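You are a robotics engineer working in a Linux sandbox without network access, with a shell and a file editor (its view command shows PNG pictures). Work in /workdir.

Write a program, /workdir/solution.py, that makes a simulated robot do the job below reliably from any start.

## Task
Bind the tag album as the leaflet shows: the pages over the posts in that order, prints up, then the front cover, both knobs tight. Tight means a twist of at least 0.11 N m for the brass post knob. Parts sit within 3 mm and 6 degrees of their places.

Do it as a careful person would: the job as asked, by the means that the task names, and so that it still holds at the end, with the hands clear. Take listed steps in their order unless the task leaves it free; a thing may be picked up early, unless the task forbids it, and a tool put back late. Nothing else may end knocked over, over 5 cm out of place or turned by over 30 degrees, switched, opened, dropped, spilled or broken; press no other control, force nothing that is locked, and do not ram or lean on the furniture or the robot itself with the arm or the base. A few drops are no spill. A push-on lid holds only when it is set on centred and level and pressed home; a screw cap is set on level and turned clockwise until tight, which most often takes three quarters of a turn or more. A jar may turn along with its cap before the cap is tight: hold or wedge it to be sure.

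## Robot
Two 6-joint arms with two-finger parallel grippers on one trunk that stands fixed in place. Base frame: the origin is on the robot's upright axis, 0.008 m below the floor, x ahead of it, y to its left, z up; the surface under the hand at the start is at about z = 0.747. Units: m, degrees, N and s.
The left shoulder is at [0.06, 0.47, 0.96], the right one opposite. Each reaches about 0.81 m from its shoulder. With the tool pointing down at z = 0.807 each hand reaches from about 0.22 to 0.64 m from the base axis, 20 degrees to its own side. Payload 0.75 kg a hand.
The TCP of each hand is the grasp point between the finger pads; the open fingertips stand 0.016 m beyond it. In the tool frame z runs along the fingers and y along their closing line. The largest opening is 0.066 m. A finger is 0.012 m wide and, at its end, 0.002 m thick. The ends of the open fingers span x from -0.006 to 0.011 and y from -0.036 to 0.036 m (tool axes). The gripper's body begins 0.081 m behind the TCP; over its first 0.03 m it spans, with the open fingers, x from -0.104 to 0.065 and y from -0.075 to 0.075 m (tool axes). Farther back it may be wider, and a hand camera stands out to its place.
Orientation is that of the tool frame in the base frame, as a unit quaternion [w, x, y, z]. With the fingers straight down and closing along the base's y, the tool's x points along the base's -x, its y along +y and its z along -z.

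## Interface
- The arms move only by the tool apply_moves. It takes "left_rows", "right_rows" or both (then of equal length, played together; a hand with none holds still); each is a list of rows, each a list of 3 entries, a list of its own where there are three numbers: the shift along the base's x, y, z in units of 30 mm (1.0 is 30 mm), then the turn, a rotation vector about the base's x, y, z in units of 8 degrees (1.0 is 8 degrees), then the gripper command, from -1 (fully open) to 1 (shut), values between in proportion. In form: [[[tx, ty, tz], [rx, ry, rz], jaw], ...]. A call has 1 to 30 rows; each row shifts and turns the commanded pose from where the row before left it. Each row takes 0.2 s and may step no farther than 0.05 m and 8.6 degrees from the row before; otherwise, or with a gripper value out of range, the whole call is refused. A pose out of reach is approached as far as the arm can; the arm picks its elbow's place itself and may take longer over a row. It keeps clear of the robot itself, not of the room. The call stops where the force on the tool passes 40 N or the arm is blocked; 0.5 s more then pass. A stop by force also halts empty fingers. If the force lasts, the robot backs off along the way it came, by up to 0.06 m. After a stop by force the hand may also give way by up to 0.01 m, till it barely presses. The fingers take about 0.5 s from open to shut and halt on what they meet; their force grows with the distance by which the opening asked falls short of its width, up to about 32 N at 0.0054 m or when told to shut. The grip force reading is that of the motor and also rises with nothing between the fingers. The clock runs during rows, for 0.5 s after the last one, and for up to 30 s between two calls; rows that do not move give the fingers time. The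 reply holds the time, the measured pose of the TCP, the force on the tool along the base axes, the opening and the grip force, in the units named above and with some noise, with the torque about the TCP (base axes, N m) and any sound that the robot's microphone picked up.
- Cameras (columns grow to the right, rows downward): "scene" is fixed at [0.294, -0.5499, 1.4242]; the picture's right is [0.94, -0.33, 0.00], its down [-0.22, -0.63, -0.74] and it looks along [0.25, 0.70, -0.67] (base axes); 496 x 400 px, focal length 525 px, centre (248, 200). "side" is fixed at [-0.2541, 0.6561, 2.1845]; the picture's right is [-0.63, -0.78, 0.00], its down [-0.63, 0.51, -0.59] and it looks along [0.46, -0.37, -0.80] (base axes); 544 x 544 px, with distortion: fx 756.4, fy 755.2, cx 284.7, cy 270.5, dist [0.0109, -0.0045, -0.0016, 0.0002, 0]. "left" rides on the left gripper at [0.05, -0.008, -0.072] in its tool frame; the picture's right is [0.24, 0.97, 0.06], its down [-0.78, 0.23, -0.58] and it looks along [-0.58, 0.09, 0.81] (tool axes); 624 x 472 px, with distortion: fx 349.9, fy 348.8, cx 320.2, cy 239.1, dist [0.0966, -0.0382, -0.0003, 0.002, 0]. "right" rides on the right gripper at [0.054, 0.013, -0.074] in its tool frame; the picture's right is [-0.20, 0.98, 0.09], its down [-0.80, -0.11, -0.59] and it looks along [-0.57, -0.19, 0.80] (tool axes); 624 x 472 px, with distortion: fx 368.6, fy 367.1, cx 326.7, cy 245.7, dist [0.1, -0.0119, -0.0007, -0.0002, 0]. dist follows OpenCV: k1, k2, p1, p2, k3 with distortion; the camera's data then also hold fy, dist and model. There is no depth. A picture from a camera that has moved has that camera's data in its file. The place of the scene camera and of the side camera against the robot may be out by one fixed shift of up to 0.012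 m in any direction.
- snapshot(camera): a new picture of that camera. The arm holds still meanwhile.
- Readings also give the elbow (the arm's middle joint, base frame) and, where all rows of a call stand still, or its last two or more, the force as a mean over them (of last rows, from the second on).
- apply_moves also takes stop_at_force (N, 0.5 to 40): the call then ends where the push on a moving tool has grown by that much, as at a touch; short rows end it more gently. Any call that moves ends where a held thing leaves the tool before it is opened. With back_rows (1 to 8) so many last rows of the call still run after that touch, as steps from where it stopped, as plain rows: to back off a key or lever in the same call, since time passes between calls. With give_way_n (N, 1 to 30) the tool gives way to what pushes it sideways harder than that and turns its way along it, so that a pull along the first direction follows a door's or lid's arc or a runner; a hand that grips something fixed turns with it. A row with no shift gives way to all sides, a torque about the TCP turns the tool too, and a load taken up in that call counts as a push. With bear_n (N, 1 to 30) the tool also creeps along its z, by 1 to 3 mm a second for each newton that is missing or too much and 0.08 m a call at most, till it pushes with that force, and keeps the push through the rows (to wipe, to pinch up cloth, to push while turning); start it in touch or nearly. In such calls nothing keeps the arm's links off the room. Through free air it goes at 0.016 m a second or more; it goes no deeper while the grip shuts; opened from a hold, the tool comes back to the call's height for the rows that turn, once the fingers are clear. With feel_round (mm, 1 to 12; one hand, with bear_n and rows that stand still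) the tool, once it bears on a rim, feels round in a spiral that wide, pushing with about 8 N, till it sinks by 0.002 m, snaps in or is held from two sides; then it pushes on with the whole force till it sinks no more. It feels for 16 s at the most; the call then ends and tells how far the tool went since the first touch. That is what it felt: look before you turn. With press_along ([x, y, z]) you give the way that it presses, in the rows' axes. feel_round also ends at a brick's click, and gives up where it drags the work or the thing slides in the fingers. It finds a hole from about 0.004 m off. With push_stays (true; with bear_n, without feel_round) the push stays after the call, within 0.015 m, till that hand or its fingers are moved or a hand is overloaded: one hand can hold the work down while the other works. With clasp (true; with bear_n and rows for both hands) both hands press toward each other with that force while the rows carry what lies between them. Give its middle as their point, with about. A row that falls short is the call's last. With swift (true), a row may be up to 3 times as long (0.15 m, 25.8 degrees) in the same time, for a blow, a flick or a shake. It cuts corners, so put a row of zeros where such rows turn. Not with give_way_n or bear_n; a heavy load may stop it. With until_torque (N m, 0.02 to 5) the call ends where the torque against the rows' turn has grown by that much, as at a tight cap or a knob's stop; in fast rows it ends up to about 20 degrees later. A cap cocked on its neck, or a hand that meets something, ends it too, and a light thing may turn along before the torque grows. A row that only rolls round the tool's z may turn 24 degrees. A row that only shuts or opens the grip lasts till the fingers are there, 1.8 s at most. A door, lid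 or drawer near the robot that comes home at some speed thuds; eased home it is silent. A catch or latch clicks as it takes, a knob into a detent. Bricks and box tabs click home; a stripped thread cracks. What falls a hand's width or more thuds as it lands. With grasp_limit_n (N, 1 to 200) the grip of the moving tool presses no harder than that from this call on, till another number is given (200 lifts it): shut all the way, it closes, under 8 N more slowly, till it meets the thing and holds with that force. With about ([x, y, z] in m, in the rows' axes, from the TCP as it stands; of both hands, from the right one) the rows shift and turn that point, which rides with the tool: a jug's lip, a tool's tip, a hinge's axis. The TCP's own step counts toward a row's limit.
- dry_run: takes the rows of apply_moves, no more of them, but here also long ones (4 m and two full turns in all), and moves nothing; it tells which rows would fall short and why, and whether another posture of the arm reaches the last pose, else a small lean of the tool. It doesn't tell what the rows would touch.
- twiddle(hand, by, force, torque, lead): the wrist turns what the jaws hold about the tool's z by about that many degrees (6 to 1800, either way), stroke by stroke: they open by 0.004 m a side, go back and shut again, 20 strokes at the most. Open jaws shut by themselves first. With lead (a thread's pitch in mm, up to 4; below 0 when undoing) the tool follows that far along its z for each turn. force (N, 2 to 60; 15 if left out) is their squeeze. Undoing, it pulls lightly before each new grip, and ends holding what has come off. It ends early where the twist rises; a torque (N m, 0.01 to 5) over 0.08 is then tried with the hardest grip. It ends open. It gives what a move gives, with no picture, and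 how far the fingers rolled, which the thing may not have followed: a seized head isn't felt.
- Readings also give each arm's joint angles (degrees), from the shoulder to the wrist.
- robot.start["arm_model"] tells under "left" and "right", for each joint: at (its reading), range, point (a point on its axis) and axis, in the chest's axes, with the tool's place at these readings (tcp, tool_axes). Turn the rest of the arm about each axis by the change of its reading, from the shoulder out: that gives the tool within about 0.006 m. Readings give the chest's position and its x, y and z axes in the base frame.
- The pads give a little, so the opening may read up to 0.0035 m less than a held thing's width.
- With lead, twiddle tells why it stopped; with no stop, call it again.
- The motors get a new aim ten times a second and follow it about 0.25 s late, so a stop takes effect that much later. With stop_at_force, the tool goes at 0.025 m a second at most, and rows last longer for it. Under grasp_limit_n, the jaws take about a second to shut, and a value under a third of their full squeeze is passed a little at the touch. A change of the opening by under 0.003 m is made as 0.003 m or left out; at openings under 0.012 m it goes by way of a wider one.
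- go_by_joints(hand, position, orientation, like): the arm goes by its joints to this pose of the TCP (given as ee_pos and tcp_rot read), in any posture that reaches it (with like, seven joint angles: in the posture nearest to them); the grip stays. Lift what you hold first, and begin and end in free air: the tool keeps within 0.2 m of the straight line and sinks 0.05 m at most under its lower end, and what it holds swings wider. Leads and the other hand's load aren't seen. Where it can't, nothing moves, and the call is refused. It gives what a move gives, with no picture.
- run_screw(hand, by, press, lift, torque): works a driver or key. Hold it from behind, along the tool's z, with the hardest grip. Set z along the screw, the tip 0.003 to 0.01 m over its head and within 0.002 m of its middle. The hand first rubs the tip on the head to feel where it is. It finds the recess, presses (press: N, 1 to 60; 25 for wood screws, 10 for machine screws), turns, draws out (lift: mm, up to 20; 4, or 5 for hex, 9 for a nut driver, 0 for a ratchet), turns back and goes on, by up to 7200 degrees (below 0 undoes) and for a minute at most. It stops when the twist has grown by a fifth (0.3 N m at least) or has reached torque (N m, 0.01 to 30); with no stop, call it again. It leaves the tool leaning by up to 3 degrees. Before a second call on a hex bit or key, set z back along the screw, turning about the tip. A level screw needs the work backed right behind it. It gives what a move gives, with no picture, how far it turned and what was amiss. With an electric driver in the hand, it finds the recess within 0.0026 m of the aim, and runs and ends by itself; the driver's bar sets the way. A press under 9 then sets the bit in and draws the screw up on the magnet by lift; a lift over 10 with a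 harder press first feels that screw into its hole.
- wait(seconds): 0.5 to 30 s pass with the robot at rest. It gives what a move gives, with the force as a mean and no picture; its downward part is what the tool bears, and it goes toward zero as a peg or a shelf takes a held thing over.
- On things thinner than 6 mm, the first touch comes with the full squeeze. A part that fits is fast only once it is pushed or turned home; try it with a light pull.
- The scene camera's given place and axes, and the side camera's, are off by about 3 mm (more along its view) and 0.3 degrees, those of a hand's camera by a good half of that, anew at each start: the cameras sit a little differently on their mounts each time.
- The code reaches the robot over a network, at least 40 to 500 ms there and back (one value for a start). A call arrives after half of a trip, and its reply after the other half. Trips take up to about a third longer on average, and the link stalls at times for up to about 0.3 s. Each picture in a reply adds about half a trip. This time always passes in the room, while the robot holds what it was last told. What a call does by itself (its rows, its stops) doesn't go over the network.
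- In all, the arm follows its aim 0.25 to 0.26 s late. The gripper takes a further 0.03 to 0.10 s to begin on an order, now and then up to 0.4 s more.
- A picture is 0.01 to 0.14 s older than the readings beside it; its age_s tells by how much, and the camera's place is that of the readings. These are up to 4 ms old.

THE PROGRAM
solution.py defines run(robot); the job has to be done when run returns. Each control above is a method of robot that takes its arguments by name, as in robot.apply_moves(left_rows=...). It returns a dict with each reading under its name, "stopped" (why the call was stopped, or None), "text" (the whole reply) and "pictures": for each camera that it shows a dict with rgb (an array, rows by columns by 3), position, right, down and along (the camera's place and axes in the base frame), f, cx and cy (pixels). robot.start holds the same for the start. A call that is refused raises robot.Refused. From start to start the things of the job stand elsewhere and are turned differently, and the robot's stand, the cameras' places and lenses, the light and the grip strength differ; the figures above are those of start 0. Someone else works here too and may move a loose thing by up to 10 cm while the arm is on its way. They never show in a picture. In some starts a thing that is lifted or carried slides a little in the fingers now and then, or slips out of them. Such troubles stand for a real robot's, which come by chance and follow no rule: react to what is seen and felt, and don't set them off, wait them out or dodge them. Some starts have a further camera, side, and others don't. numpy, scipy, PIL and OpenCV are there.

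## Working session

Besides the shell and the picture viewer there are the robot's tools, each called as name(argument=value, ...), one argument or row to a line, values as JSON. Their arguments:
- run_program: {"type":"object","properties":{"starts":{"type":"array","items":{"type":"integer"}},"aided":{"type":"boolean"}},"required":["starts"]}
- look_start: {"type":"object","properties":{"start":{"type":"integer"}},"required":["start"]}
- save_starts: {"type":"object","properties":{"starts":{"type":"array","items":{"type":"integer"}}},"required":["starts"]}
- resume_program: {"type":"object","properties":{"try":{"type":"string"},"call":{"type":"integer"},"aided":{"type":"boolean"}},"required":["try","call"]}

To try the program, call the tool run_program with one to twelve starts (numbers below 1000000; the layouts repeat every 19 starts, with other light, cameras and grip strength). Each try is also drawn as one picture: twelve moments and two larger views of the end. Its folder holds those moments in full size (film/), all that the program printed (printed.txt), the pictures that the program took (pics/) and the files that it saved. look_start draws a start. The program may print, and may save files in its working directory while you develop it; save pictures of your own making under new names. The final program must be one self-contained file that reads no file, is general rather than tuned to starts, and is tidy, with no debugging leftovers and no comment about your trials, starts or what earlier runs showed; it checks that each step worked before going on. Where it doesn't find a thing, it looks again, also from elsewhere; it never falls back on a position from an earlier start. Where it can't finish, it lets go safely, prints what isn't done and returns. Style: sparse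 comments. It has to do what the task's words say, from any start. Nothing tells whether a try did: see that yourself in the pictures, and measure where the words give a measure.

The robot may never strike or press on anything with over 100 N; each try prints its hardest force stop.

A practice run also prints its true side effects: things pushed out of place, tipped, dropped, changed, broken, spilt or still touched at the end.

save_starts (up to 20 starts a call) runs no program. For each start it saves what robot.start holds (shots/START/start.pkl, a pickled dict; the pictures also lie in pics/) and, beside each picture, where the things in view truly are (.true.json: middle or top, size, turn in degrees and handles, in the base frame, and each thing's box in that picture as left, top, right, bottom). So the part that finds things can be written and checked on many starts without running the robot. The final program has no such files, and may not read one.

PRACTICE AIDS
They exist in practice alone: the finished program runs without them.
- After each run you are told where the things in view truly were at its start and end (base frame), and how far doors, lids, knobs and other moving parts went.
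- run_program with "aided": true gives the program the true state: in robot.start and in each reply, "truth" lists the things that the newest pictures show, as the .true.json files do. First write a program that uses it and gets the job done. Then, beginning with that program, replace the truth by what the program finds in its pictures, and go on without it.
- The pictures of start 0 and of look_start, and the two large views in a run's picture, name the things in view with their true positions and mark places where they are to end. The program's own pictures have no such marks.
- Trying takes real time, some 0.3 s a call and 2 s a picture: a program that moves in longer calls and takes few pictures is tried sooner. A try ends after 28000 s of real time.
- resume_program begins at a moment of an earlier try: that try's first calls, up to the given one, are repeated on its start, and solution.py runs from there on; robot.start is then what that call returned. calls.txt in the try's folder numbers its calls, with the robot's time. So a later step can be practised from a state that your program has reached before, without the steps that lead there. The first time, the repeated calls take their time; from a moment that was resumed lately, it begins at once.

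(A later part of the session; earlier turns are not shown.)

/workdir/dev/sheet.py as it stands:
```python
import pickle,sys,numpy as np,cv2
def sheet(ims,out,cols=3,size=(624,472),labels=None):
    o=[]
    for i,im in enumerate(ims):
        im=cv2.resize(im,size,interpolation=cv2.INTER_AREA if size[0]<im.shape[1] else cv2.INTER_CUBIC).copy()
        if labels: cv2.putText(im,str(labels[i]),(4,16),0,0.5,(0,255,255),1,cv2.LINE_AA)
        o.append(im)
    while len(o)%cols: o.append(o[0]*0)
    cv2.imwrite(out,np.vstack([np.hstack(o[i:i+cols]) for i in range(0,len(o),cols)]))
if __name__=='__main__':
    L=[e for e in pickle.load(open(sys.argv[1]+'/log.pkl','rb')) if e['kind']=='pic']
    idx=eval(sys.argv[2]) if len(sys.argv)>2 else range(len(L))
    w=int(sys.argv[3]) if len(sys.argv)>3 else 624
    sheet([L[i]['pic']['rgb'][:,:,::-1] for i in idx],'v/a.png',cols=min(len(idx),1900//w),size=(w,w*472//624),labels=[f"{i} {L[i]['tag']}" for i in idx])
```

run_program(
  starts=[30115,30116,30117,30118,30119,30120],
  aided=false,
)

```text
start 30115: the program ran to its end; ended at 1027 s after 765 calls; force stops 0; side effects: none; picture: runs/048_start30115/film.png
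truly, at the start (base frame, m): album back cover middle [0.51, 0.073, 0.772], turned 124.0 degrees; blue album page middle [0.486, -0.161, 0.765], turned 119.0 degrees; yellow album page middle [0.476, -0.06, 0.765], turned 75.0 degrees; red album page middle [0.626, -0.045, 0.765], turned -77.0 degrees; green album page middle [0.613, 0.261, 0.765], turned -90.0 degrees; pink album page middle [0.607, 0.359, 0.765], turned 109.0 degrees; purple album page middle [0.485, 0.252, 0.765], turned -67.0 degrees; orange album page middle [0.482, 0.344, 0.765], turned -73.0 degrees; album front cover middle [0.638, -0.142, 0.765], turned -65.0 degrees; brass post knob middle [0.62, -0.217, 0.762], turned -108.0 degrees; brass post knob middle [0.534, -0.206, 0.762], turned 126.0 degrees; yellow t-shirt middle [0.431, -0.614, 0.775], its own corners (two of the hem, then the upper outer ends) [[0.495, -0.625, 0.749], [0.458, -0.541, 0.749], [0.426, -0.517, 0.749], [0.483, -0.691, 0.749]], the middle of its top edge [0.33, -0.602, 0.749], 20% lying open; page board middle [0.546, 0.304, 0.755], turned -86.0 degrees
truly, at the end (base frame, m): album back cover middle [0.283, 0.004, 0.772], turned 0.0 degrees; blue album page middle [0.283, 0.007, 0.754], turned 0.0 degrees; yellow album page middle [0.283, 0.007, 0.759], turned 0.0 degrees; red album page middle [0.282, 0.007, 0.763], turned 0.0 degrees; green album page middle [0.282, 0.007, 0.768], turned 1.0 degrees; pink album page middle [0.282, 0.008, 0.772], turned 1.0 degrees; purple album page middle [0.282, 0.008, 0.776], turned 0.0 degrees; orange album page middle [0.282, 0.008, 0.781], turned 1.0 degrees; album front cover middle [0.282, 0.003, 0.785], turned 0.0 degrees; brass post knob middle [0.265, -0.026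, 0.795], turned -163.0 degrees; brass post knob middle [0.264, 0.034, 0.795], turned 73.0 degrees; page board middle [0.546, 0.304, 0.755], turned -86.0 degrees; cover board middle [0.561, -0.14, 0.755], turned -84.0 degrees; yellow t-shirt middle [0.431, -0.614, 0.775], its own corners (two of the hem, then the upper outer ends) [[0.495, -0.625, 0.749], [0.458, -0.541, 0.749], [0.426, -0.517, 0.749], [0.483, -0.691, 0.749]], the middle of its top edge [0.33, -0.602, 0.749], 20% lying open
The album is bound.

start 30116: the program ran to its end; ended at 1044 s after 789 calls; force stops 0; side effects: none; picture: runs/048_start30116/film.png
truly, at the start (base frame, m): album back cover middle [0.516, -0.005, 0.762], turned 48.0 degrees; blue album page middle [0.584, 0.138, 0.756], turned 76.0 degrees; yellow album page middle [0.63, -0.261, 0.758], turned 76.0 degrees; red album page middle [0.618, -0.17, 0.758], turned -81.0 degrees; green album page middle [0.442, 0.231, 0.756], turned -90.0 degrees; pink album page middle [0.478, -0.282, 0.758], turned -77.0 degrees; purple album page middle [0.478, -0.18, 0.758], turned 71.0 degrees; orange album page middle [0.449, 0.125, 0.756], turned 86.0 degrees; album front cover middle [0.578, 0.243, 0.756], turned -102.0 degrees; brass post knob middle [0.627, -0.325, 0.754], turned -12.0 degrees; brass post knob middle [0.527, -0.363, 0.754], turned -145.0 degrees; yellow t-shirt middle [0.41, -0.741, 0.766], its own corners (two of the hem, then the upper outer ends) [[0.474, -0.753, 0.74], [0.438, -0.668, 0.74], [0.405, -0.644, 0.74], [0.461, -0.818, 0.74]], the middle of its top edge [0.309, -0.729, 0.74], 20% lying open; page board middle [0.512, 0.186, 0.746], turned -87.0 degrees
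truly, at the end (base frame, m): album back cover middle [0.289, 0.005, 0.762], turned -3.0 degrees; blue album page middle [0.289, 0.01, 0.745], turned -3.0 degrees; yellow album page middle [0.289, 0.01, 0.75], turned -3.0 degrees; red album page middle [0.289, 0.009, 0.754], turned -3.0 degrees; green album page middle [0.289, 0.01, 0.758], turned -3.0 degrees; pink album page middle [0.289, 0.009, 0.763], turned -2.0 degrees; purple album page middle [0.289, 0.009, 0.767], turned -2.0 degrees; orange album page middle [0.289, 0.009, 0.771], turned -3.0 degrees; album front cover middle [0.289, 0.005, 0.776], turned -3.0 degrees; brass post knob middle [0.27, -0.024, 0.785], turned 106.0 degrees; brass post knob middle [0.272, 0.036, 0.785], turned -14.0 degrees; cover board middle [0.552, -0.26, 0.747], turned -84.0 degrees; page board middle [0.512, 0.186, 0.746], turned -87.0 degrees; yellow t-shirt middle [0.41, -0.741, 0.766], its own corners (two of the hem, then the upper outer ends) [[0.474, -0.753, 0.74], [0.438, -0.668, 0.74], [0.405, -0.644, 0.74], [0.461, -0.818, 0.74]], the middle of its top edge [0.309, -0.729, 0.74], 20% lying open
The album is bound.

start 30117: the program ran to its end; ended at 1343 s after 791 calls; force stops 0; side effects: none; picture: runs/048_start30117/film.png
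truly, at the start (base frame, m): album back cover middle [0.542, -0.064, 0.767], turned -100.0 degrees; blue album page middle [0.488, -0.23, 0.759], turned -77.0 degrees; yellow album page middle [0.641, -0.314, 0.759], turned -83.0 degrees; red album page middle [0.613, 0.188, 0.759], turned 53.0 degrees; green album page middle [0.498, -0.323, 0.759], turned -83.0 degrees; pink album page middle [0.633, -0.227, 0.759], turned -94.0 degrees; purple album page middle [0.596, 0.09, 0.759], turned 71.0 degrees; orange album page middle [0.47, 0.123, 0.759], turned 73.0 degrees; album front cover middle [0.49, 0.213, 0.76], turned -84.0 degrees; brass post knob middle [0.623, -0.406, 0.756], turned 138.0 degrees; brass post knob middle [0.542, -0.37, 0.756], turned 97.0 degrees; page board middle [0.539, 0.153, 0.749], turned -104.0 degrees; cover board middle [0.562, -0.304, 0.749], turned -87.0 degrees
truly, at the end (base frame, m): album back cover middle [0.286, -0.001, 0.767], turned 0.0 degrees; blue album page middle [0.287, 0.003, 0.748], turned 0.0 degrees; yellow album page middle [0.286, 0.004, 0.753], turned 0.0 degrees; red album page middle [0.287, 0.004, 0.758], turned 0.0 degrees; green album page middle [0.286, 0.003, 0.762], turned -1.0 degrees; pink album page middle [0.286, 0.002, 0.767], turned -1.0 degrees; purple album page middle [0.287, 0.003, 0.772], turned 0.0 degrees; orange album page middle [0.287, 0.003, 0.776], turned 0.0 degrees; album front cover middle [0.286, -0.001, 0.781], turned 0.0 degrees; brass post knob middle [0.267, -0.033, 0.791], turned 40.0 degrees; brass post knob middle [0.267, 0.032, 0.791], turned 9.0 degrees; cover board middle [0.562, -0.304, 0.749], turned -87.0 degrees; page board middle [0.539, 0.153, 0.749],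 turned -104.0 degrees
The album is bound.

start 30118: the program ran to its end; ended at 1161 s after 785 calls; force stops 0; side effects: none; picture: runs/048_start30118/film.png
truly, at the start (base frame, m): album back cover middle [0.441, 0.069, 0.772], turned -8.0 degrees; blue album page middle [0.472, 0.212, 0.765], turned 109.0 degrees; yellow album page middle [0.613, -0.176, 0.765], turned 102.0 degrees; red album page middle [0.593, -0.076, 0.765], turned -73.0 degrees; green album page middle [0.459, 0.303, 0.765], turned 103.0 degrees; pink album page middle [0.47, -0.204, 0.765], turned -83.0 degrees; purple album page middle [0.447, -0.108, 0.765], turned -97.0 degrees; orange album page middle [0.601, 0.226, 0.765], turned 93.0 degrees; album front cover middle [0.595, 0.32, 0.766], turned 82.0 degrees; brass post knob middle [0.603, -0.279, 0.762], turned -172.0 degrees; brass post knob middle [0.512, -0.256, 0.762], turned -61.0 degrees; cover board middle [0.536, -0.177, 0.755], turned -77.0 degrees; page board middle [0.529, 0.265, 0.755], turned -85.0 degrees
truly, at the end (base frame, m): album back cover middle [0.28, -0.002, 0.772], turned -2.0 degrees; blue album page middle [0.28, 0.003, 0.754], turned -2.0 degrees; yellow album page middle [0.28, 0.002, 0.759], turned -2.0 degrees; red album page middle [0.281, 0.002, 0.763], turned -2.0 degrees; green album page middle [0.281, 0.003, 0.768], turned -2.0 degrees; pink album page middle [0.28, 0.003, 0.772], turned -2.0 degrees; purple album page middle [0.28, 0.002, 0.777], turned -2.0 degrees; orange album page middle [0.281, 0.003, 0.782], turned -2.0 degrees; album front cover middle [0.281, -0.002, 0.786], turned -2.0 degrees; brass post knob middle [0.26, -0.033, 0.796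], turned 16.0 degrees; brass post knob middle [0.262, 0.031, 0.796], turned 128.0 degrees; page board middle [0.529, 0.265, 0.755], turned -85.0 degrees; cover board middle [0.536, -0.177, 0.755], turned -77.0 degrees; yellow t-shirt middle [0.363, -0.642, 0.775], its own corners (two of the hem, then the upper outer ends) [[0.426, -0.658, 0.749], [0.395, -0.572, 0.749], [0.363, -0.546, 0.748], [0.41, -0.723, 0.748]], the middle of its top edge [0.262, -0.625, 0.749], 20% lying open
The album is bound.

start 30119: the program ran to its end; ended at 1338 s after 1036 calls; force stops 0; side effects: none; picture: runs/048_start30119/film.png
truly, at the start (base frame, m): album back cover middle [0.515, -0.041, 0.764], turned 46.0 degrees; blue album page middle [0.625, 0.159, 0.758], turned 74.0 degrees; yellow album page middle [0.612, -0.149, 0.757], turned 94.0 degrees; red album page middle [0.617, 0.269, 0.758], turned 111.0 degrees; green album page middle [0.616, -0.25, 0.757], turned 123.0 degrees; pink album page middle [0.496, 0.153, 0.758], turned 75.0 degrees; purple album page middle [0.486, -0.252, 0.757], turned -82.0 degrees; orange album page middle [0.48, -0.156, 0.757], turned -91.0 degrees; album front cover middle [0.493, 0.251, 0.758], turned -56.0 degrees; brass post knob middle [0.587, -0.326, 0.754], turned 51.0 degrees; brass post knob middle [0.509, -0.349, 0.754], turned -73.0 degrees; cover board middle [0.55, -0.239, 0.747], turned -87.0 degrees; page board middle [0.552, 0.207, 0.748], turned -85.0 degrees
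truly, at the end (base frame, m): album back cover middle [0.285, 0.0, 0.764], turned -3.0 degrees; blue album page middle [0.286, 0.004, 0.747], turned -3.0 degrees; yellow album page middle [0.286, 0.004, 0.751], turned -3.0 degrees; red album page middle [0.285, 0.004, 0.756], turned -3.0 degrees; green album page middle [0.286, 0.004, 0.76], turned -2.0 degrees; pink album page middle [0.285, 0.003, 0.764], turned -3.0 degrees; purple album page middle [0.285, 0.003, 0.769], turned -3.0 degrees; orange album page middle [0.285, 0.004, 0.773], turned -2.0 degrees; album front cover middle [0.284, -0.001, 0.778], turned -3.0 degrees; brass post knob middle [0.269, 0.031, 0.787], turned 19.0 degrees; brass post knob middle [0.266, -0.03, 0.787], turned -86.0 degrees; cover board middle [0.55, -0.24, 0.747], turned -87.0 degrees; page board middle [0.552, 0.207, 0.748], turned -85.0 degrees; yellow t-shirt middle [0.378, -0.709, 0.768], its own corners (two of the hem, then the upper outer ends) [[0.441, -0.725, 0.742], [0.41, -0.639, 0.742], [0.379, -0.612, 0.741], [0.424, -0.79, 0.741]], the middle of its top edge [0.278, -0.691, 0.742], 20% lying open
The album is bound.

start 30120: the program ran to its end; ended at 1410 s after 869 calls; force stops 0; side effects: none; picture: runs/048_start30120/film.png
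truly, at the start (base frame, m): album back cover middle [0.522, 0.002, 0.773], turned -117.0 degrees; blue album page middle [0.463, -0.147, 0.766], turned 118.0 degrees; yellow album page middle [0.681, 0.251, 0.764], turned -99.0 degrees; red album page middle [0.596, -0.143, 0.766], turned 101.0 degrees; green album page middle [0.591, -0.24, 0.766], turned 99.0 degrees; pink album page middle [0.664, 0.153, 0.764], turned -84.0 degrees; purple album page middle [0.54, 0.259, 0.764], turned -99.0 degrees; orange album page middle [0.52, 0.164, 0.764], turned 106.0 degrees; album front cover middle [0.45, -0.243, 0.767], turned -95.0 degrees; brass post knob middle [0.558, -0.33, 0.763], turned 30.0 degrees; brass post knob middle [0.492, -0.303, 0.763], turned 113.0 degrees; cover board middle [0.522, -0.229, 0.756], turned -91.0 degrees; page board middle [0.597, 0.205, 0.754], turned -96.0 degrees
truly, at the end (base frame, m): album back cover middle [0.277, -0.003, 0.773], turned -3.0 degrees; blue album page middle [0.278, 0.001, 0.755], turned -3.0 degrees; yellow album page middle [0.277, 0.001, 0.759], turned -3.0 degrees; red album page middle [0.277, 0.001, 0.764], turned -3.0 degrees; green album page middle [0.277, 0.001, 0.769], turned -3.0 degrees; pink album page middle [0.277, 0.001, 0.774], turned -3.0 degrees; purple album page middle [0.278, 0.002, 0.778], turned -3.0 degrees; orange album page middle [0.278, 0.002, 0.783], turned -3.0 degrees; album front cover middle [0.277, -0.004, 0.788], turned -3.0 degrees; brass post knob middle [0.259, 0.031, 0.798], turned -93.0 degrees; brass post knob middle [0.256, -0.035, 0.798], turned -18.0 degrees; cover board middle [0.522, -0.229, 0.756], turned -91.0 degrees; page board middle [0.597, 0.205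, 0.754], turned -96.0 degrees; yellow t-shirt middle [0.294, -0.679, 0.775], its own corners (two of the hem, then the upper outer ends) [[0.354, -0.705, 0.749], [0.336, -0.615, 0.749], [0.309, -0.584, 0.748], [0.328, -0.766, 0.748]], the middle of its top edge [0.197, -0.646, 0.749], 20% lying open
The album is bound.
```

```bash
cd /workdir && cat dev/lib.py | head -70; cat runs/048_start30119/pics/042_*.json 2>/dev/null | head -c 900; ls runs/048_start30119/film; ls runs/048_start30119/pics | wc -l; for d in runs/04[78]_*; do echo $d $(grep -c snapshot $d/calls.txt) $(cmp $d/solution.py solution.py && echo same); done
```

```text
import pickle,sys,time,json,glob
sys.path.insert(0,'/workdir/dev')
from sheet import sheet
for _f in sorted(glob.glob('/workdir/src/[a-z]_*.py')): exec(compile(open(_f).read(),_f,'exec'))
np.set_printoptions(precision=2,suppress=True,linewidth=220)
U=slack(1,1,1,1)
def draw(im,view,T,P,col=(0,255,255),k=1):
    for u in (view.pix(apply(T,P))+.5)*k-.5:
        if np.abs(u).max()<5000: cv2.circle(im,tuple(np.rint(u*16).astype(int)),12,col,-1,cv2.LINE_AA,4)
def truth(s):
    T={}
    for f in glob.glob(f'/workdir/shots/{s}/pics/*.true.json'):
        for t in json.load(open(f))['things']: T[(t['name'],tuple(t['centre']))]=t
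    return list(T.values())
def rundir(run): return glob.glob(f'/workdir/runs/{run}*')[0]
def pics(run):
    E=[e for e in pickle.load(open(rundir(run)+'/log.pkl','rb')) if e['kind']=='pic']
    for e in E:
        if e['pic']['rgb'].ndim<3: e['pic']['rgb']=cv2.imdecode(e['pic']['rgb'],1)
    return E
def view_of(e,job=None):
    v=View(e['pic'])
    if 'T' in e: v.T=e['T']; v.hidden=np.unpackbits(e['hidden'])[:v.hidden.size].reshape(v.hidden.shape).copy()
    if job: v.arm=job.arms[e['side']=='right']
    return v
def restore(path):
    u=pickle.Unpickler(open(path,'rb')); u.persistent_load=lambda k:None if k=='robot' else globals()[k]
    g=u.load(); return g[1] if isinstance(g,tuple) else g
def state(run,n):
    S=[(int(f.split('_')[-1][:-4]),f) for f in glob.glob(rundir(run)+'/state_[0-9]*.pkl')]
    return restore(max(s for s in S if s[0]<=n)[1])
def P6(T): return f'{T[:3, 3] / MM} yaw {yaw_of(T) / DEG:.1f} tilt {tilt_of(T) / DEG:.1f}'
00_0s.png
01_54s.png
02_88s.png
03_149s.png
04_214s.png
05_333s.png
06_458s.png
07_660s.png
08_772s.png
09_950s.png
10_1110s.png
11_1338s.png
250
runs/047_start30109 122 same
runs/047_start30110 133 same
runs/047_start30111 138 same
runs/047_start30112 126 same
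runs/047_start30113 116 same
runs/047_start30114 123 same
runs/048_start30115 122 same
runs/048_start30116 119 same
runs/048_start30117 117 same
runs/048_start30118 124 same
runs/048_start30119 121 same
runs/048_start30120 132 same
```

```bash
cd /workdir && cat > dev/t90.py <<'E'
import glob,cv2,numpy as np
ims=[]
for d in sorted(glob.glob('runs/04[78]_*')):
    fs=sorted(glob.glob(d+'/pics/*.png'),key=lambda f:int(f.split('/')[-1].split('_')[0]))
    c=[f for f in fs if 29<=int(f.split('/')[-1].split('_')[0])<=33]
    im=cv2.resize(cv2.imread(c[0]),(474,358)); cv2.putText(im,d[-5:],(5,20),0,0.6,(0,0,255),2); ims.append(im)
cv2.imwrite('v/leaflets.png',np.vstack([np.hstack(ims[i:i+4]) for i in range(0,12,4)]))
E
python3 dev/t90.py
```

```text
(no output)
```

View /workdir/v/leaflets.png

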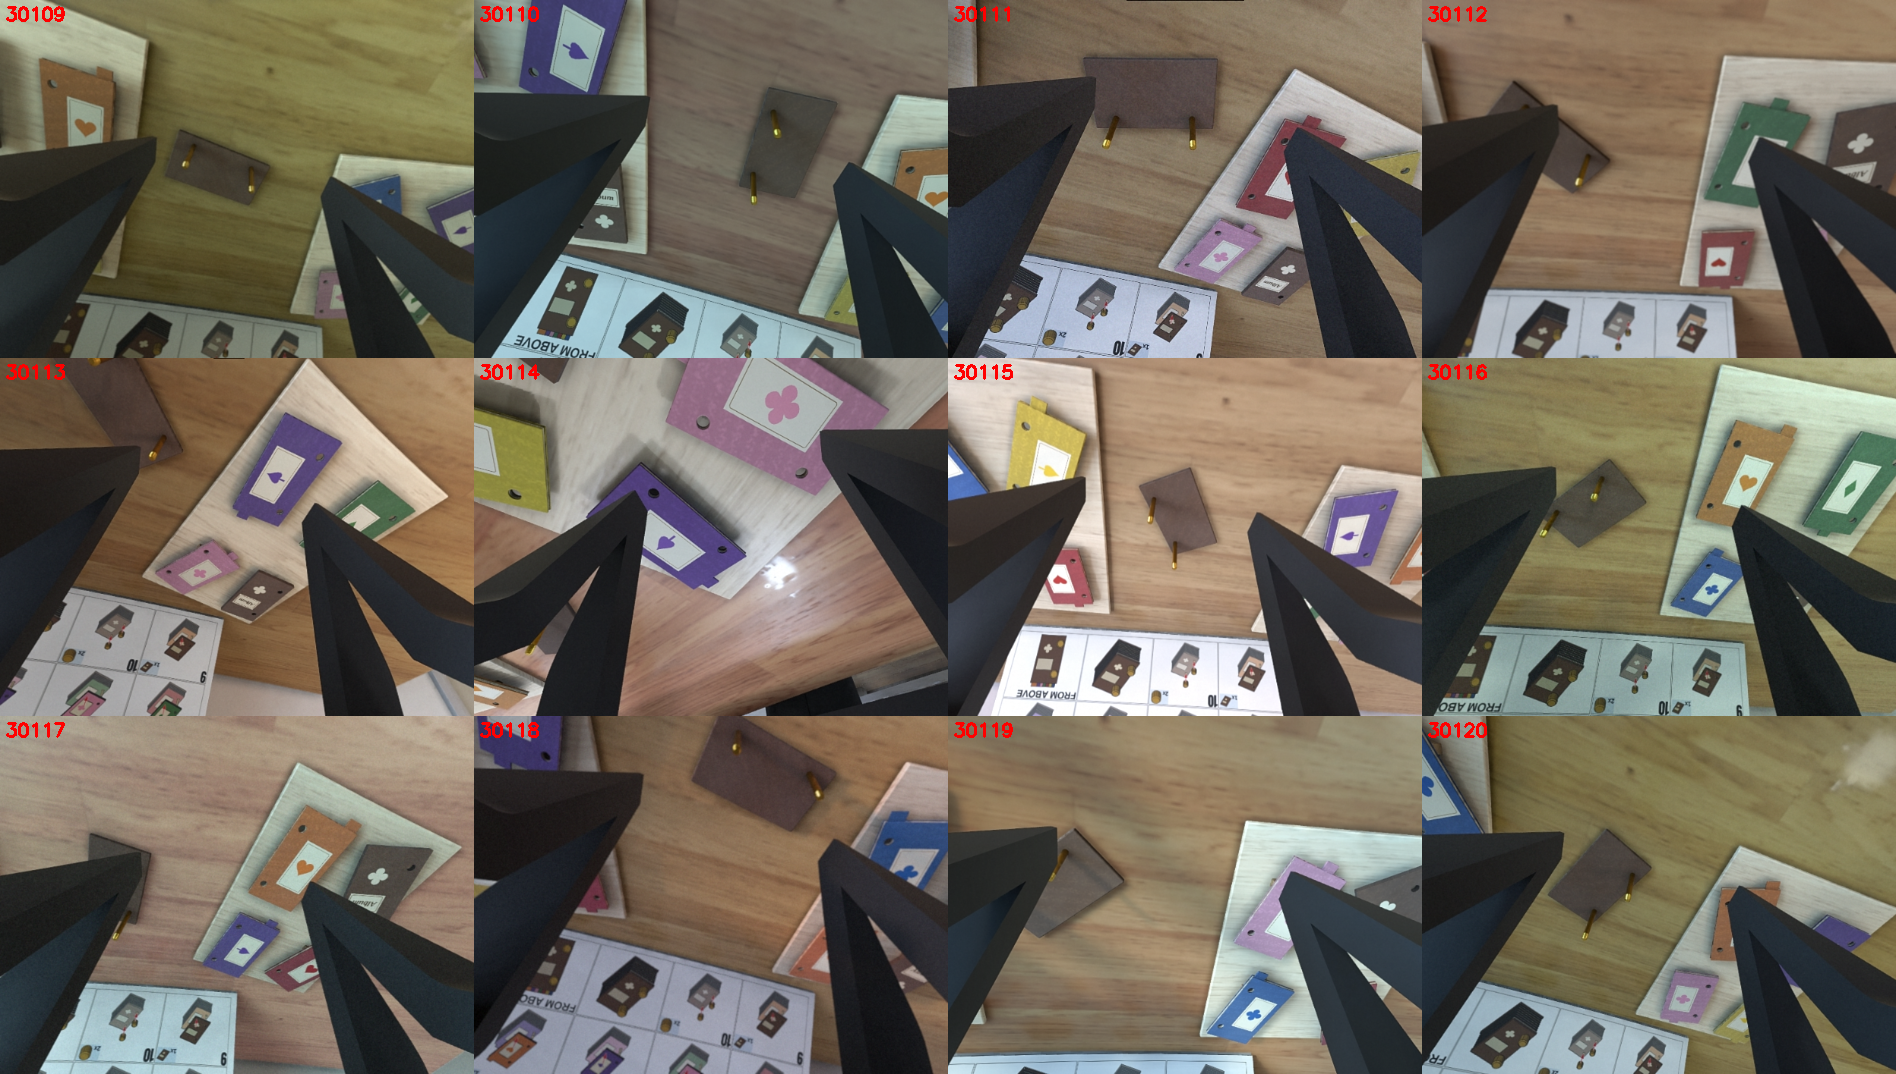

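```bash
cd /workdir && cat > dev/t90.py <<'E'
import glob,cv2,json,numpy as np
num=lambda f:int(f.split('/')[-1].split('_')[0])
ims=[]
for d in sorted(glob.glob('runs/04[78]_*')):
    fs=sorted(glob.glob(d+'/pics/*.png'),key=num)
    c=[f for f in fs if num(f)>0 and json.load(open(f[:-3]+'json'))['along'][0]>0.8]
    im=cv2.resize(cv2.imread(c[0])[:300,90:540],(474,316)); cv2.putText(im,d[-5:],(5,20),0,0.6,(0,0,255),2); ims.append(im)
    T=[]
    for f in fs:
        if num(f)>num(c[-1]):
            t=cv2.resize(cv2.imread(f),(156,118),interpolation=cv2.INTER_AREA); cv2.putText(t,f.split('/')[-1][:-4],(2,11),0,0.38,(0,255,255),1); T.append(t)
    T+=[T[0]*0]*(-len(T)%12)
    cv2.imwrite(f'v/all_{d[-5:]}.png',np.vstack([np.hstack(T[i:i+12]) for i in range(0,len(T),12)]))
cv2.imwrite('v/leaflets.png',np.vstack([np.hstack(ims[i:i+4]) for i in range(0,12,4)]))
E
python3 dev/t90.py; for d in runs/04[78]_*; do echo $d; grep -v "s apply_moves$\|s snapshot$" $d/calls.txt | head; done
```

```text
runs/047_start30109
runs/047_start30110
runs/047_start30111
runs/047_start30112
runs/047_start30113
runs/047_start30114
runs/048_start30115
runs/048_start30116
runs/048_start30117
runs/048_start30118
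runs/048_start30119
runs/048_start30120
```

View /workdir/v/leaflets.png

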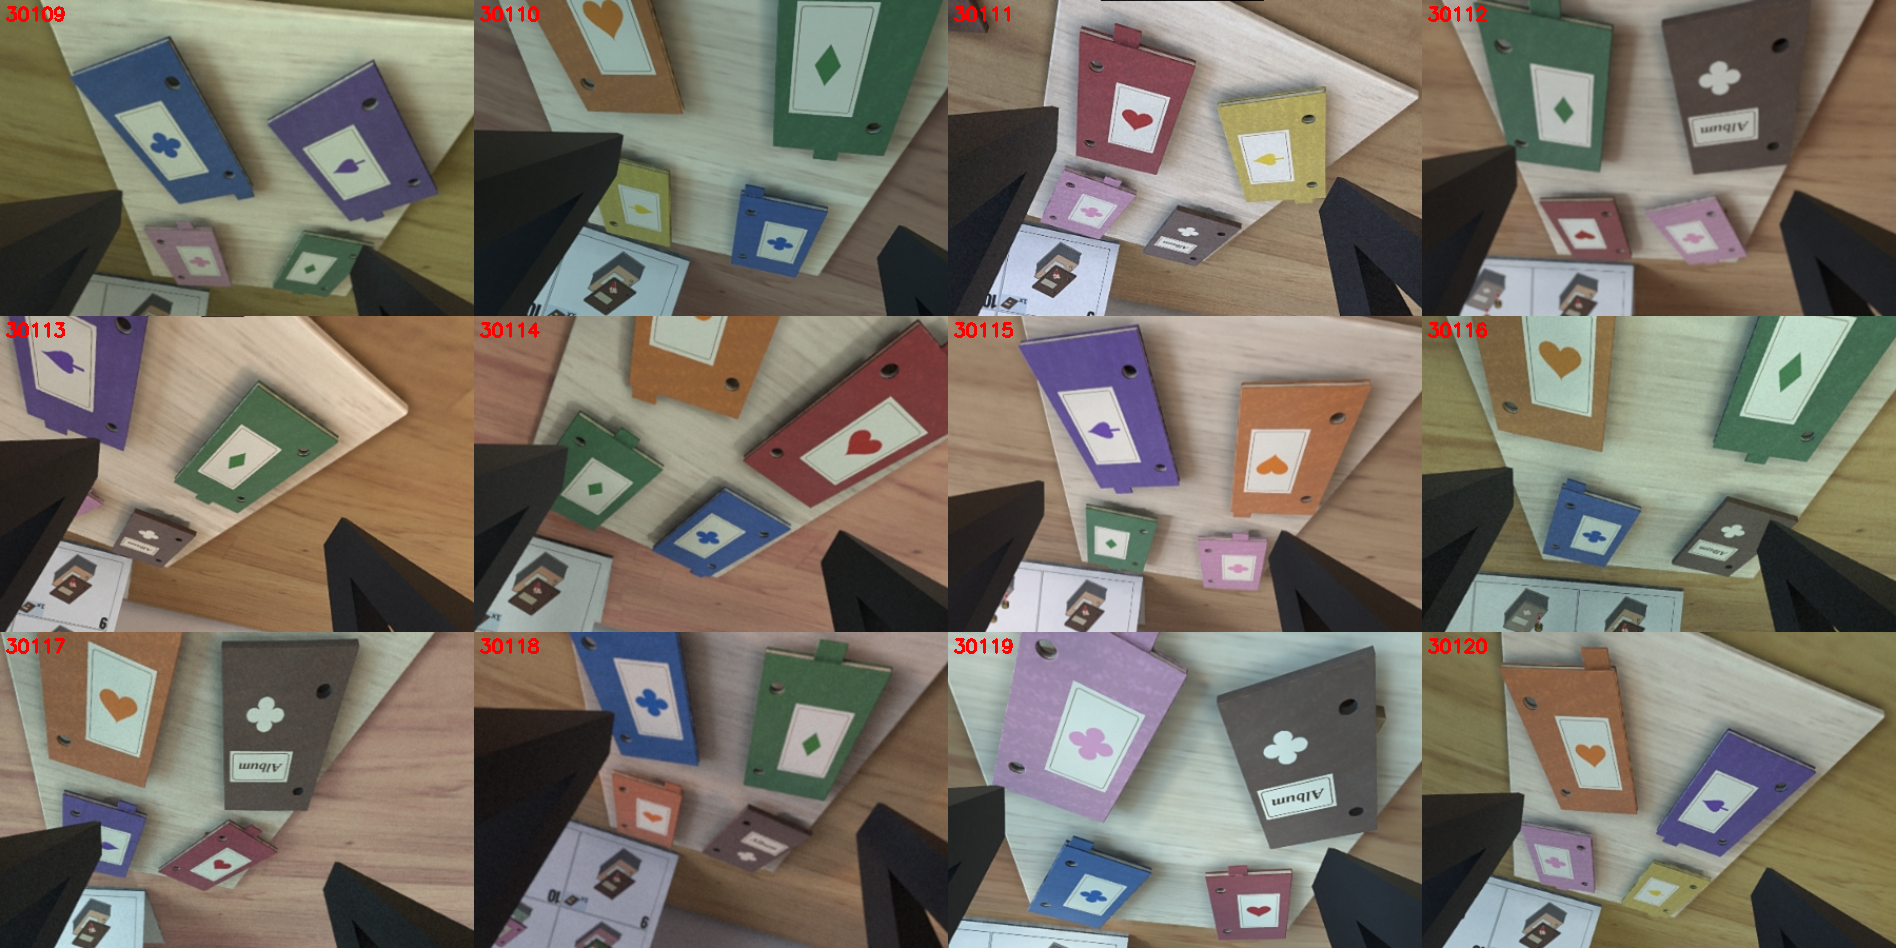

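```bash
cd /workdir && cat > dev/t90.py <<'E'
import glob,cv2,json,numpy as np
num=lambda f:int(f.split('/')[-1].split('_')[0])
ims=[]
for d in sorted(glob.glob('runs/04[78]_*')):
    fs=sorted(glob.glob(d+'/pics/*.png'),key=num)
    im=cv2.resize(cv2.imread(d+'/pics/000_scene.png')[:310,226:],(378,434),interpolation=cv2.INTER_CUBIC); cv2.putText(im,d[-5:],(5,20),0,0.6,(0,0,255),2); ims.append(im)
    T=[]
    for f in fs:
        if num(f)>33:
            t=cv2.resize(cv2.imread(f),(156,118),interpolation=cv2.INTER_AREA); cv2.putText(t,f.split('/')[-1][:-4],(2,11),0,0.38,(0,255,255),1); T.append(t)
    T+=[T[0]*0]*(-len(T)%12)
    cv2.imwrite(f'v/all_{d[-5:]}.png',np.vstack([np.hstack(T[i:i+12]) for i in range(0,len(T),12)]))
cv2.imwrite('v/leaflets.png',np.vstack([np.hstack(ims[i:i+4]) for i in range(0,12,4)]))
E
python3 dev/t90.py
```

```text
(no output)
```

View /workdir/v/leaflets.png

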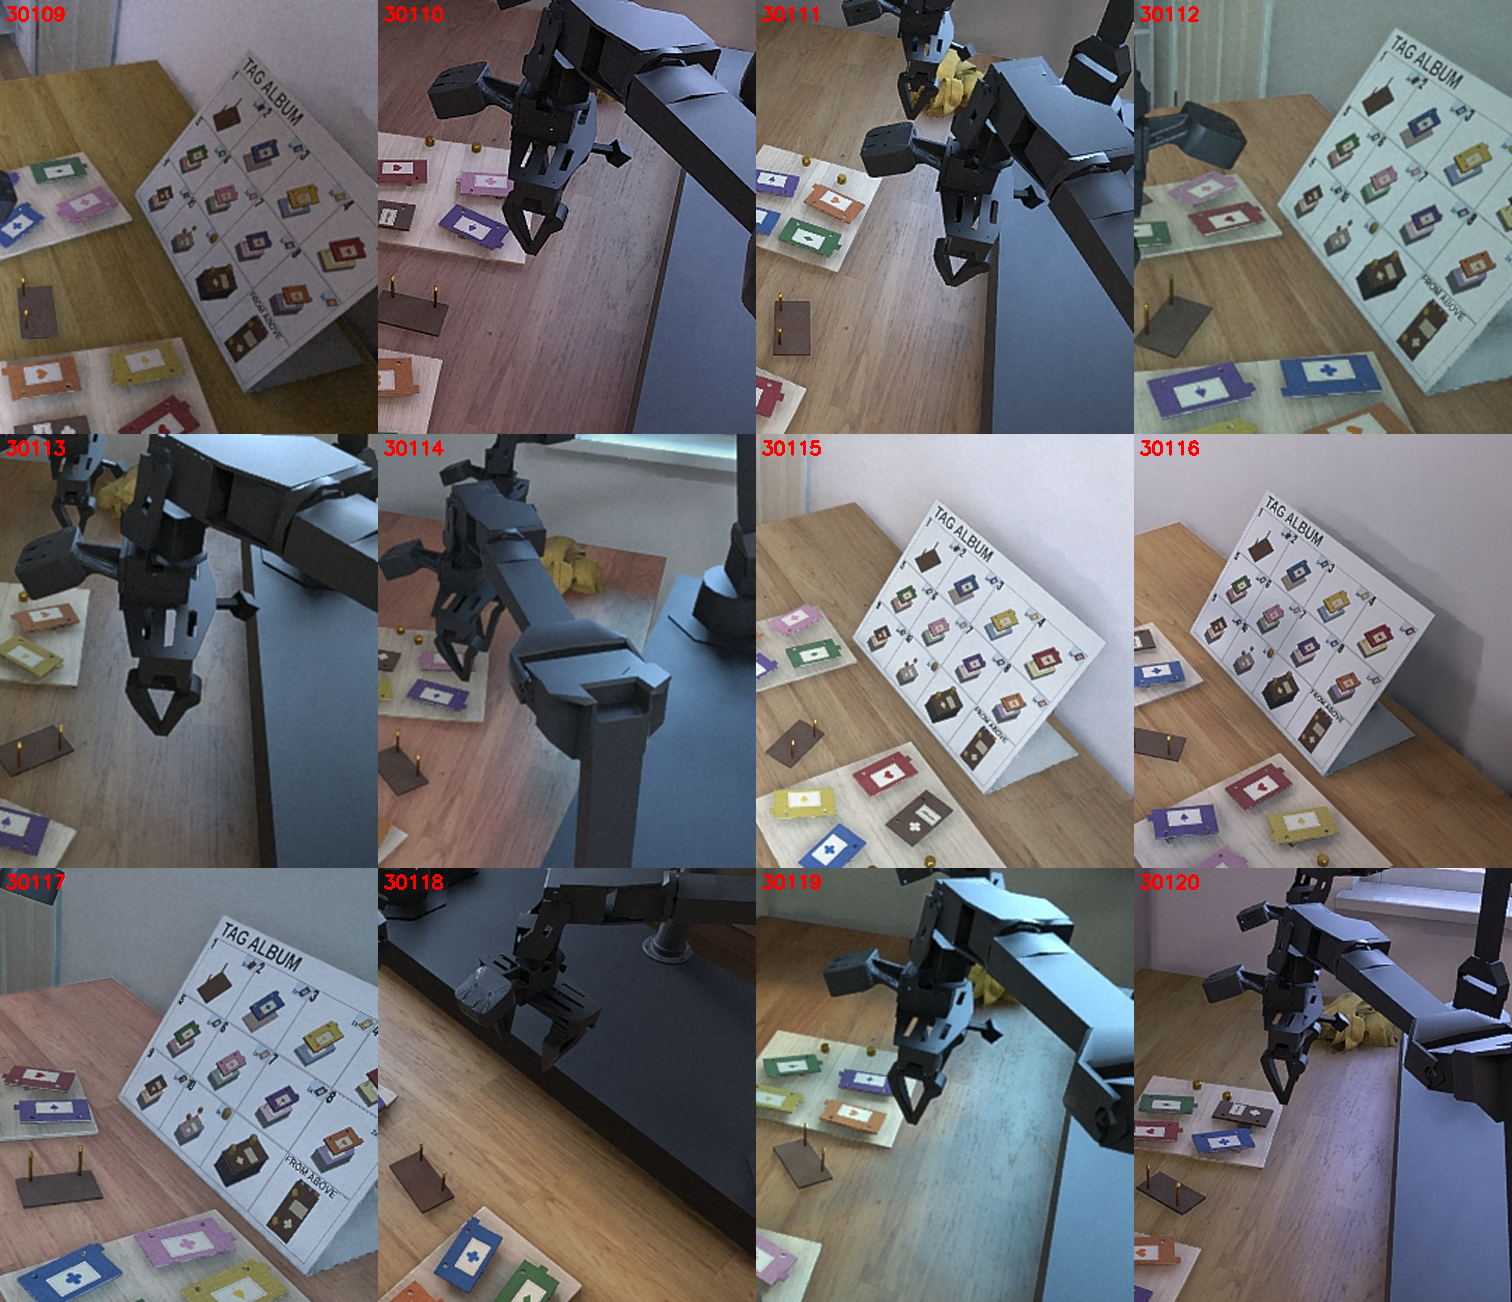

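View /workdir/v/all_30111.png

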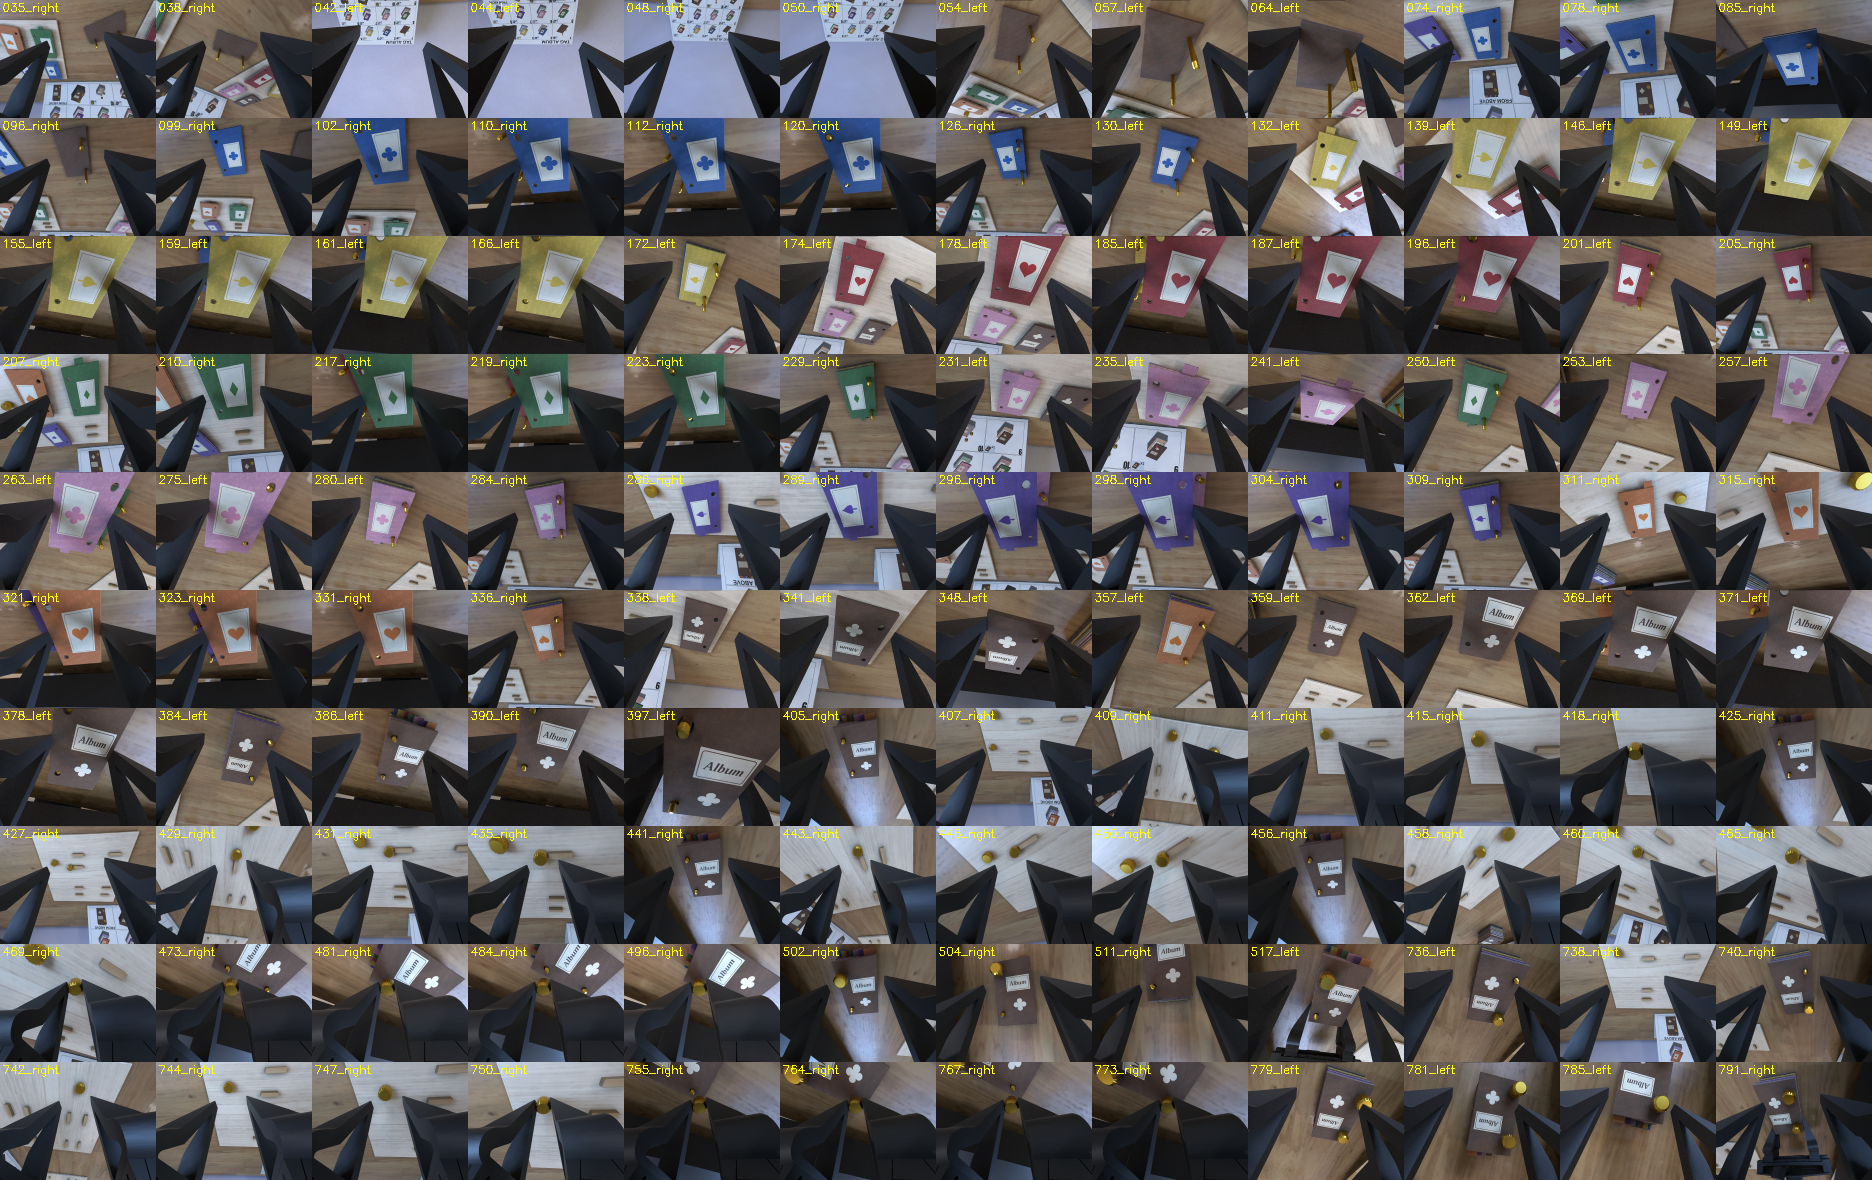

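```bash
cd /workdir && cat > dev/t91.py <<'E'
import glob,cv2,json,numpy as np
num=lambda f:int(f.split('/')[-1].split('_')[0])
ims=[]
for d in sorted(glob.glob('runs/04[78]_*')):
    fs=sorted(glob.glob(d+'/pics/*.png'),key=num)
    c=[f for f in fs if 28<num(f)<120 and json.load(open(f[:-3]+'json'))['along'][2]>-0.25]
    print(d,[num(f) for f in c])
    im=cv2.resize(cv2.imread(c[-1])[:230,140:500][::-1,::-1],(474,303),interpolation=cv2.INTER_CUBIC); cv2.putText(im,d[-5:],(5,20),0,0.6,(0,0,255),2); ims.append(im)
cv2.imwrite('v/leaflets.png',np.vstack([np.hstack(ims[i:i+4]) for i in range(0,12,4)]))
E
python3 dev/t91.py; cat runs/047_start30111/pics/042_left.json
```

```text
runs/047_start30109 [44, 46]
runs/047_start30110 [44, 46, 50, 52]
runs/047_start30111 [42, 44, 48, 50]
runs/047_start30112 [42, 45]
runs/047_start30113 [41, 43]
runs/047_start30114 [47, 49, 53, 56]
runs/048_start30115 [44, 46]
runs/048_start30116 [41, 44]
runs/048_start30117 [43, 45]
runs/048_start30118 [44, 46, 50, 52]
runs/048_start30119 [40, 43]
runs/048_start30120 [45, 47]
{"position": [0.2478, 0.0967, 1.0555], "right": [0.1312, 0.9905, -0.0424], "down": [-0.0526, 0.0497, 0.9973], "along": [0.99, -0.1286, 0.0585], "f": 407.6, "cx": 312.2, "cy": 245.1, "fy": 408.3, "dist": [0.0407, -0.0018, -0.0006, 0.0, 0], "model": "radial", "age_s": 0.048}
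```

View /workdir/v/all_30109.png

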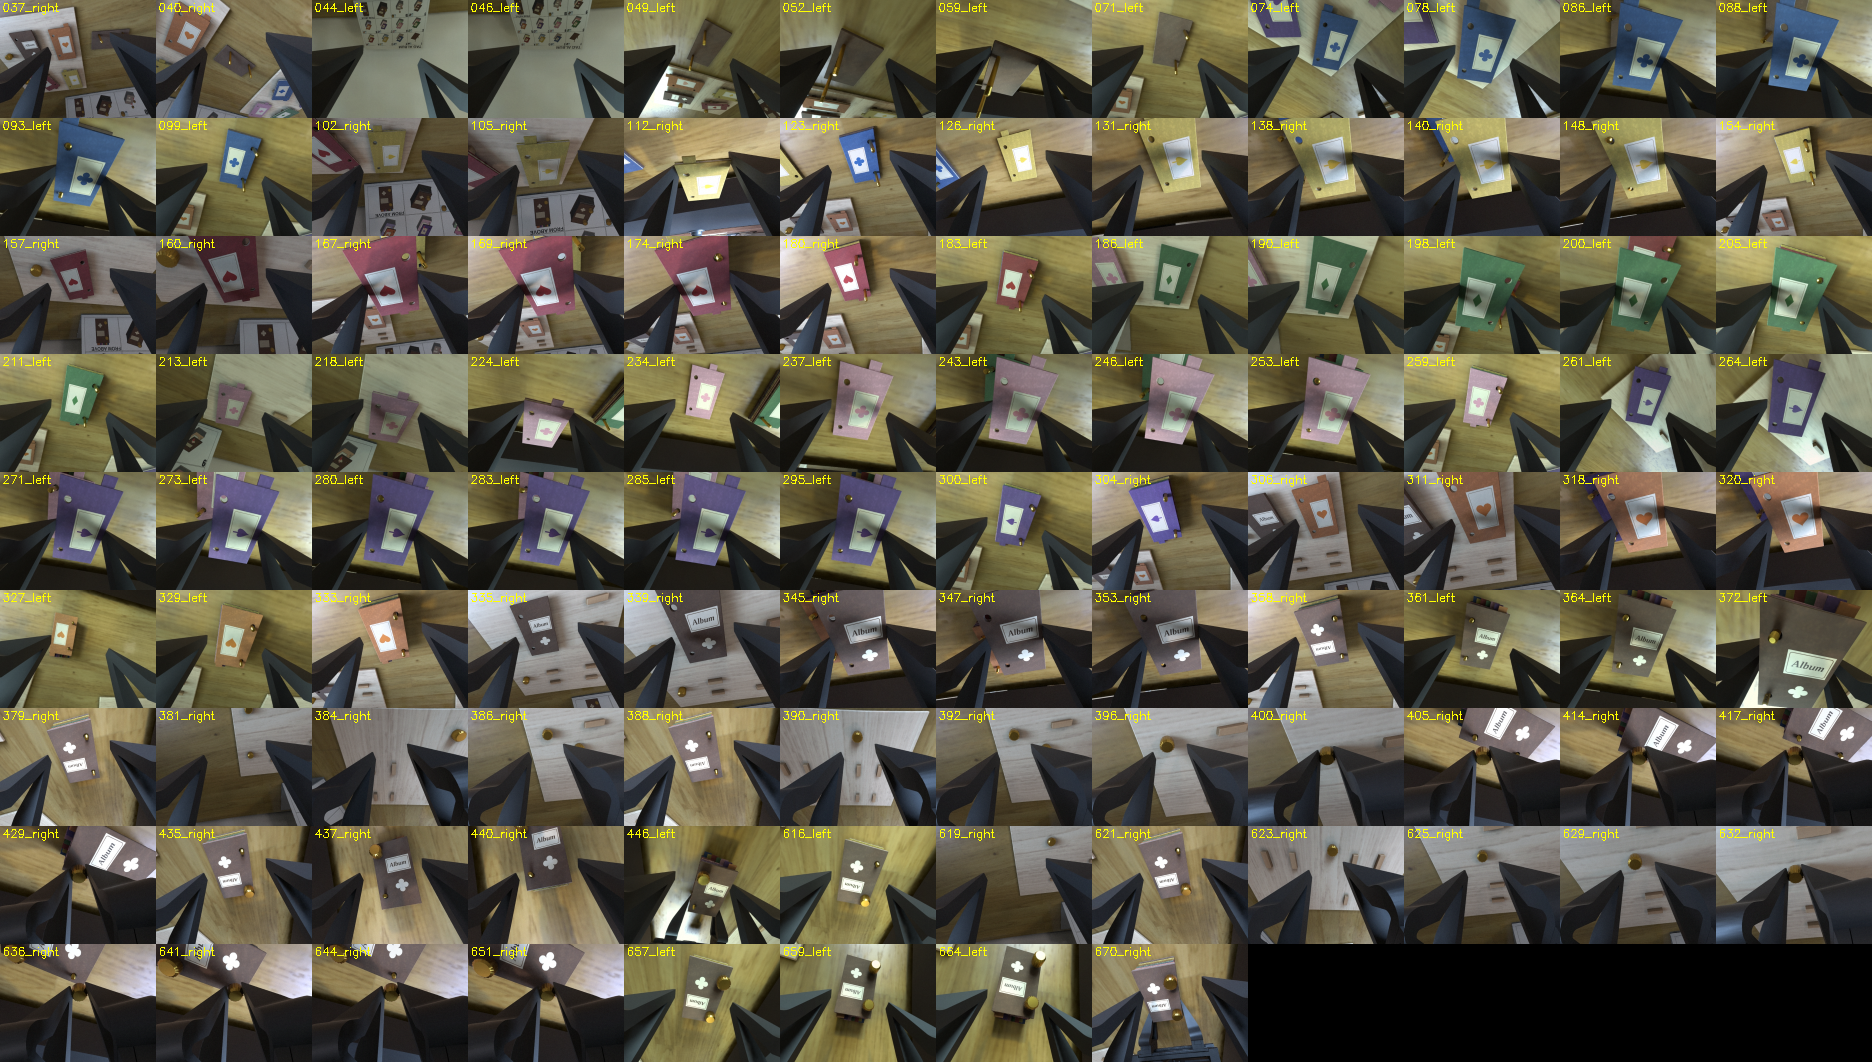

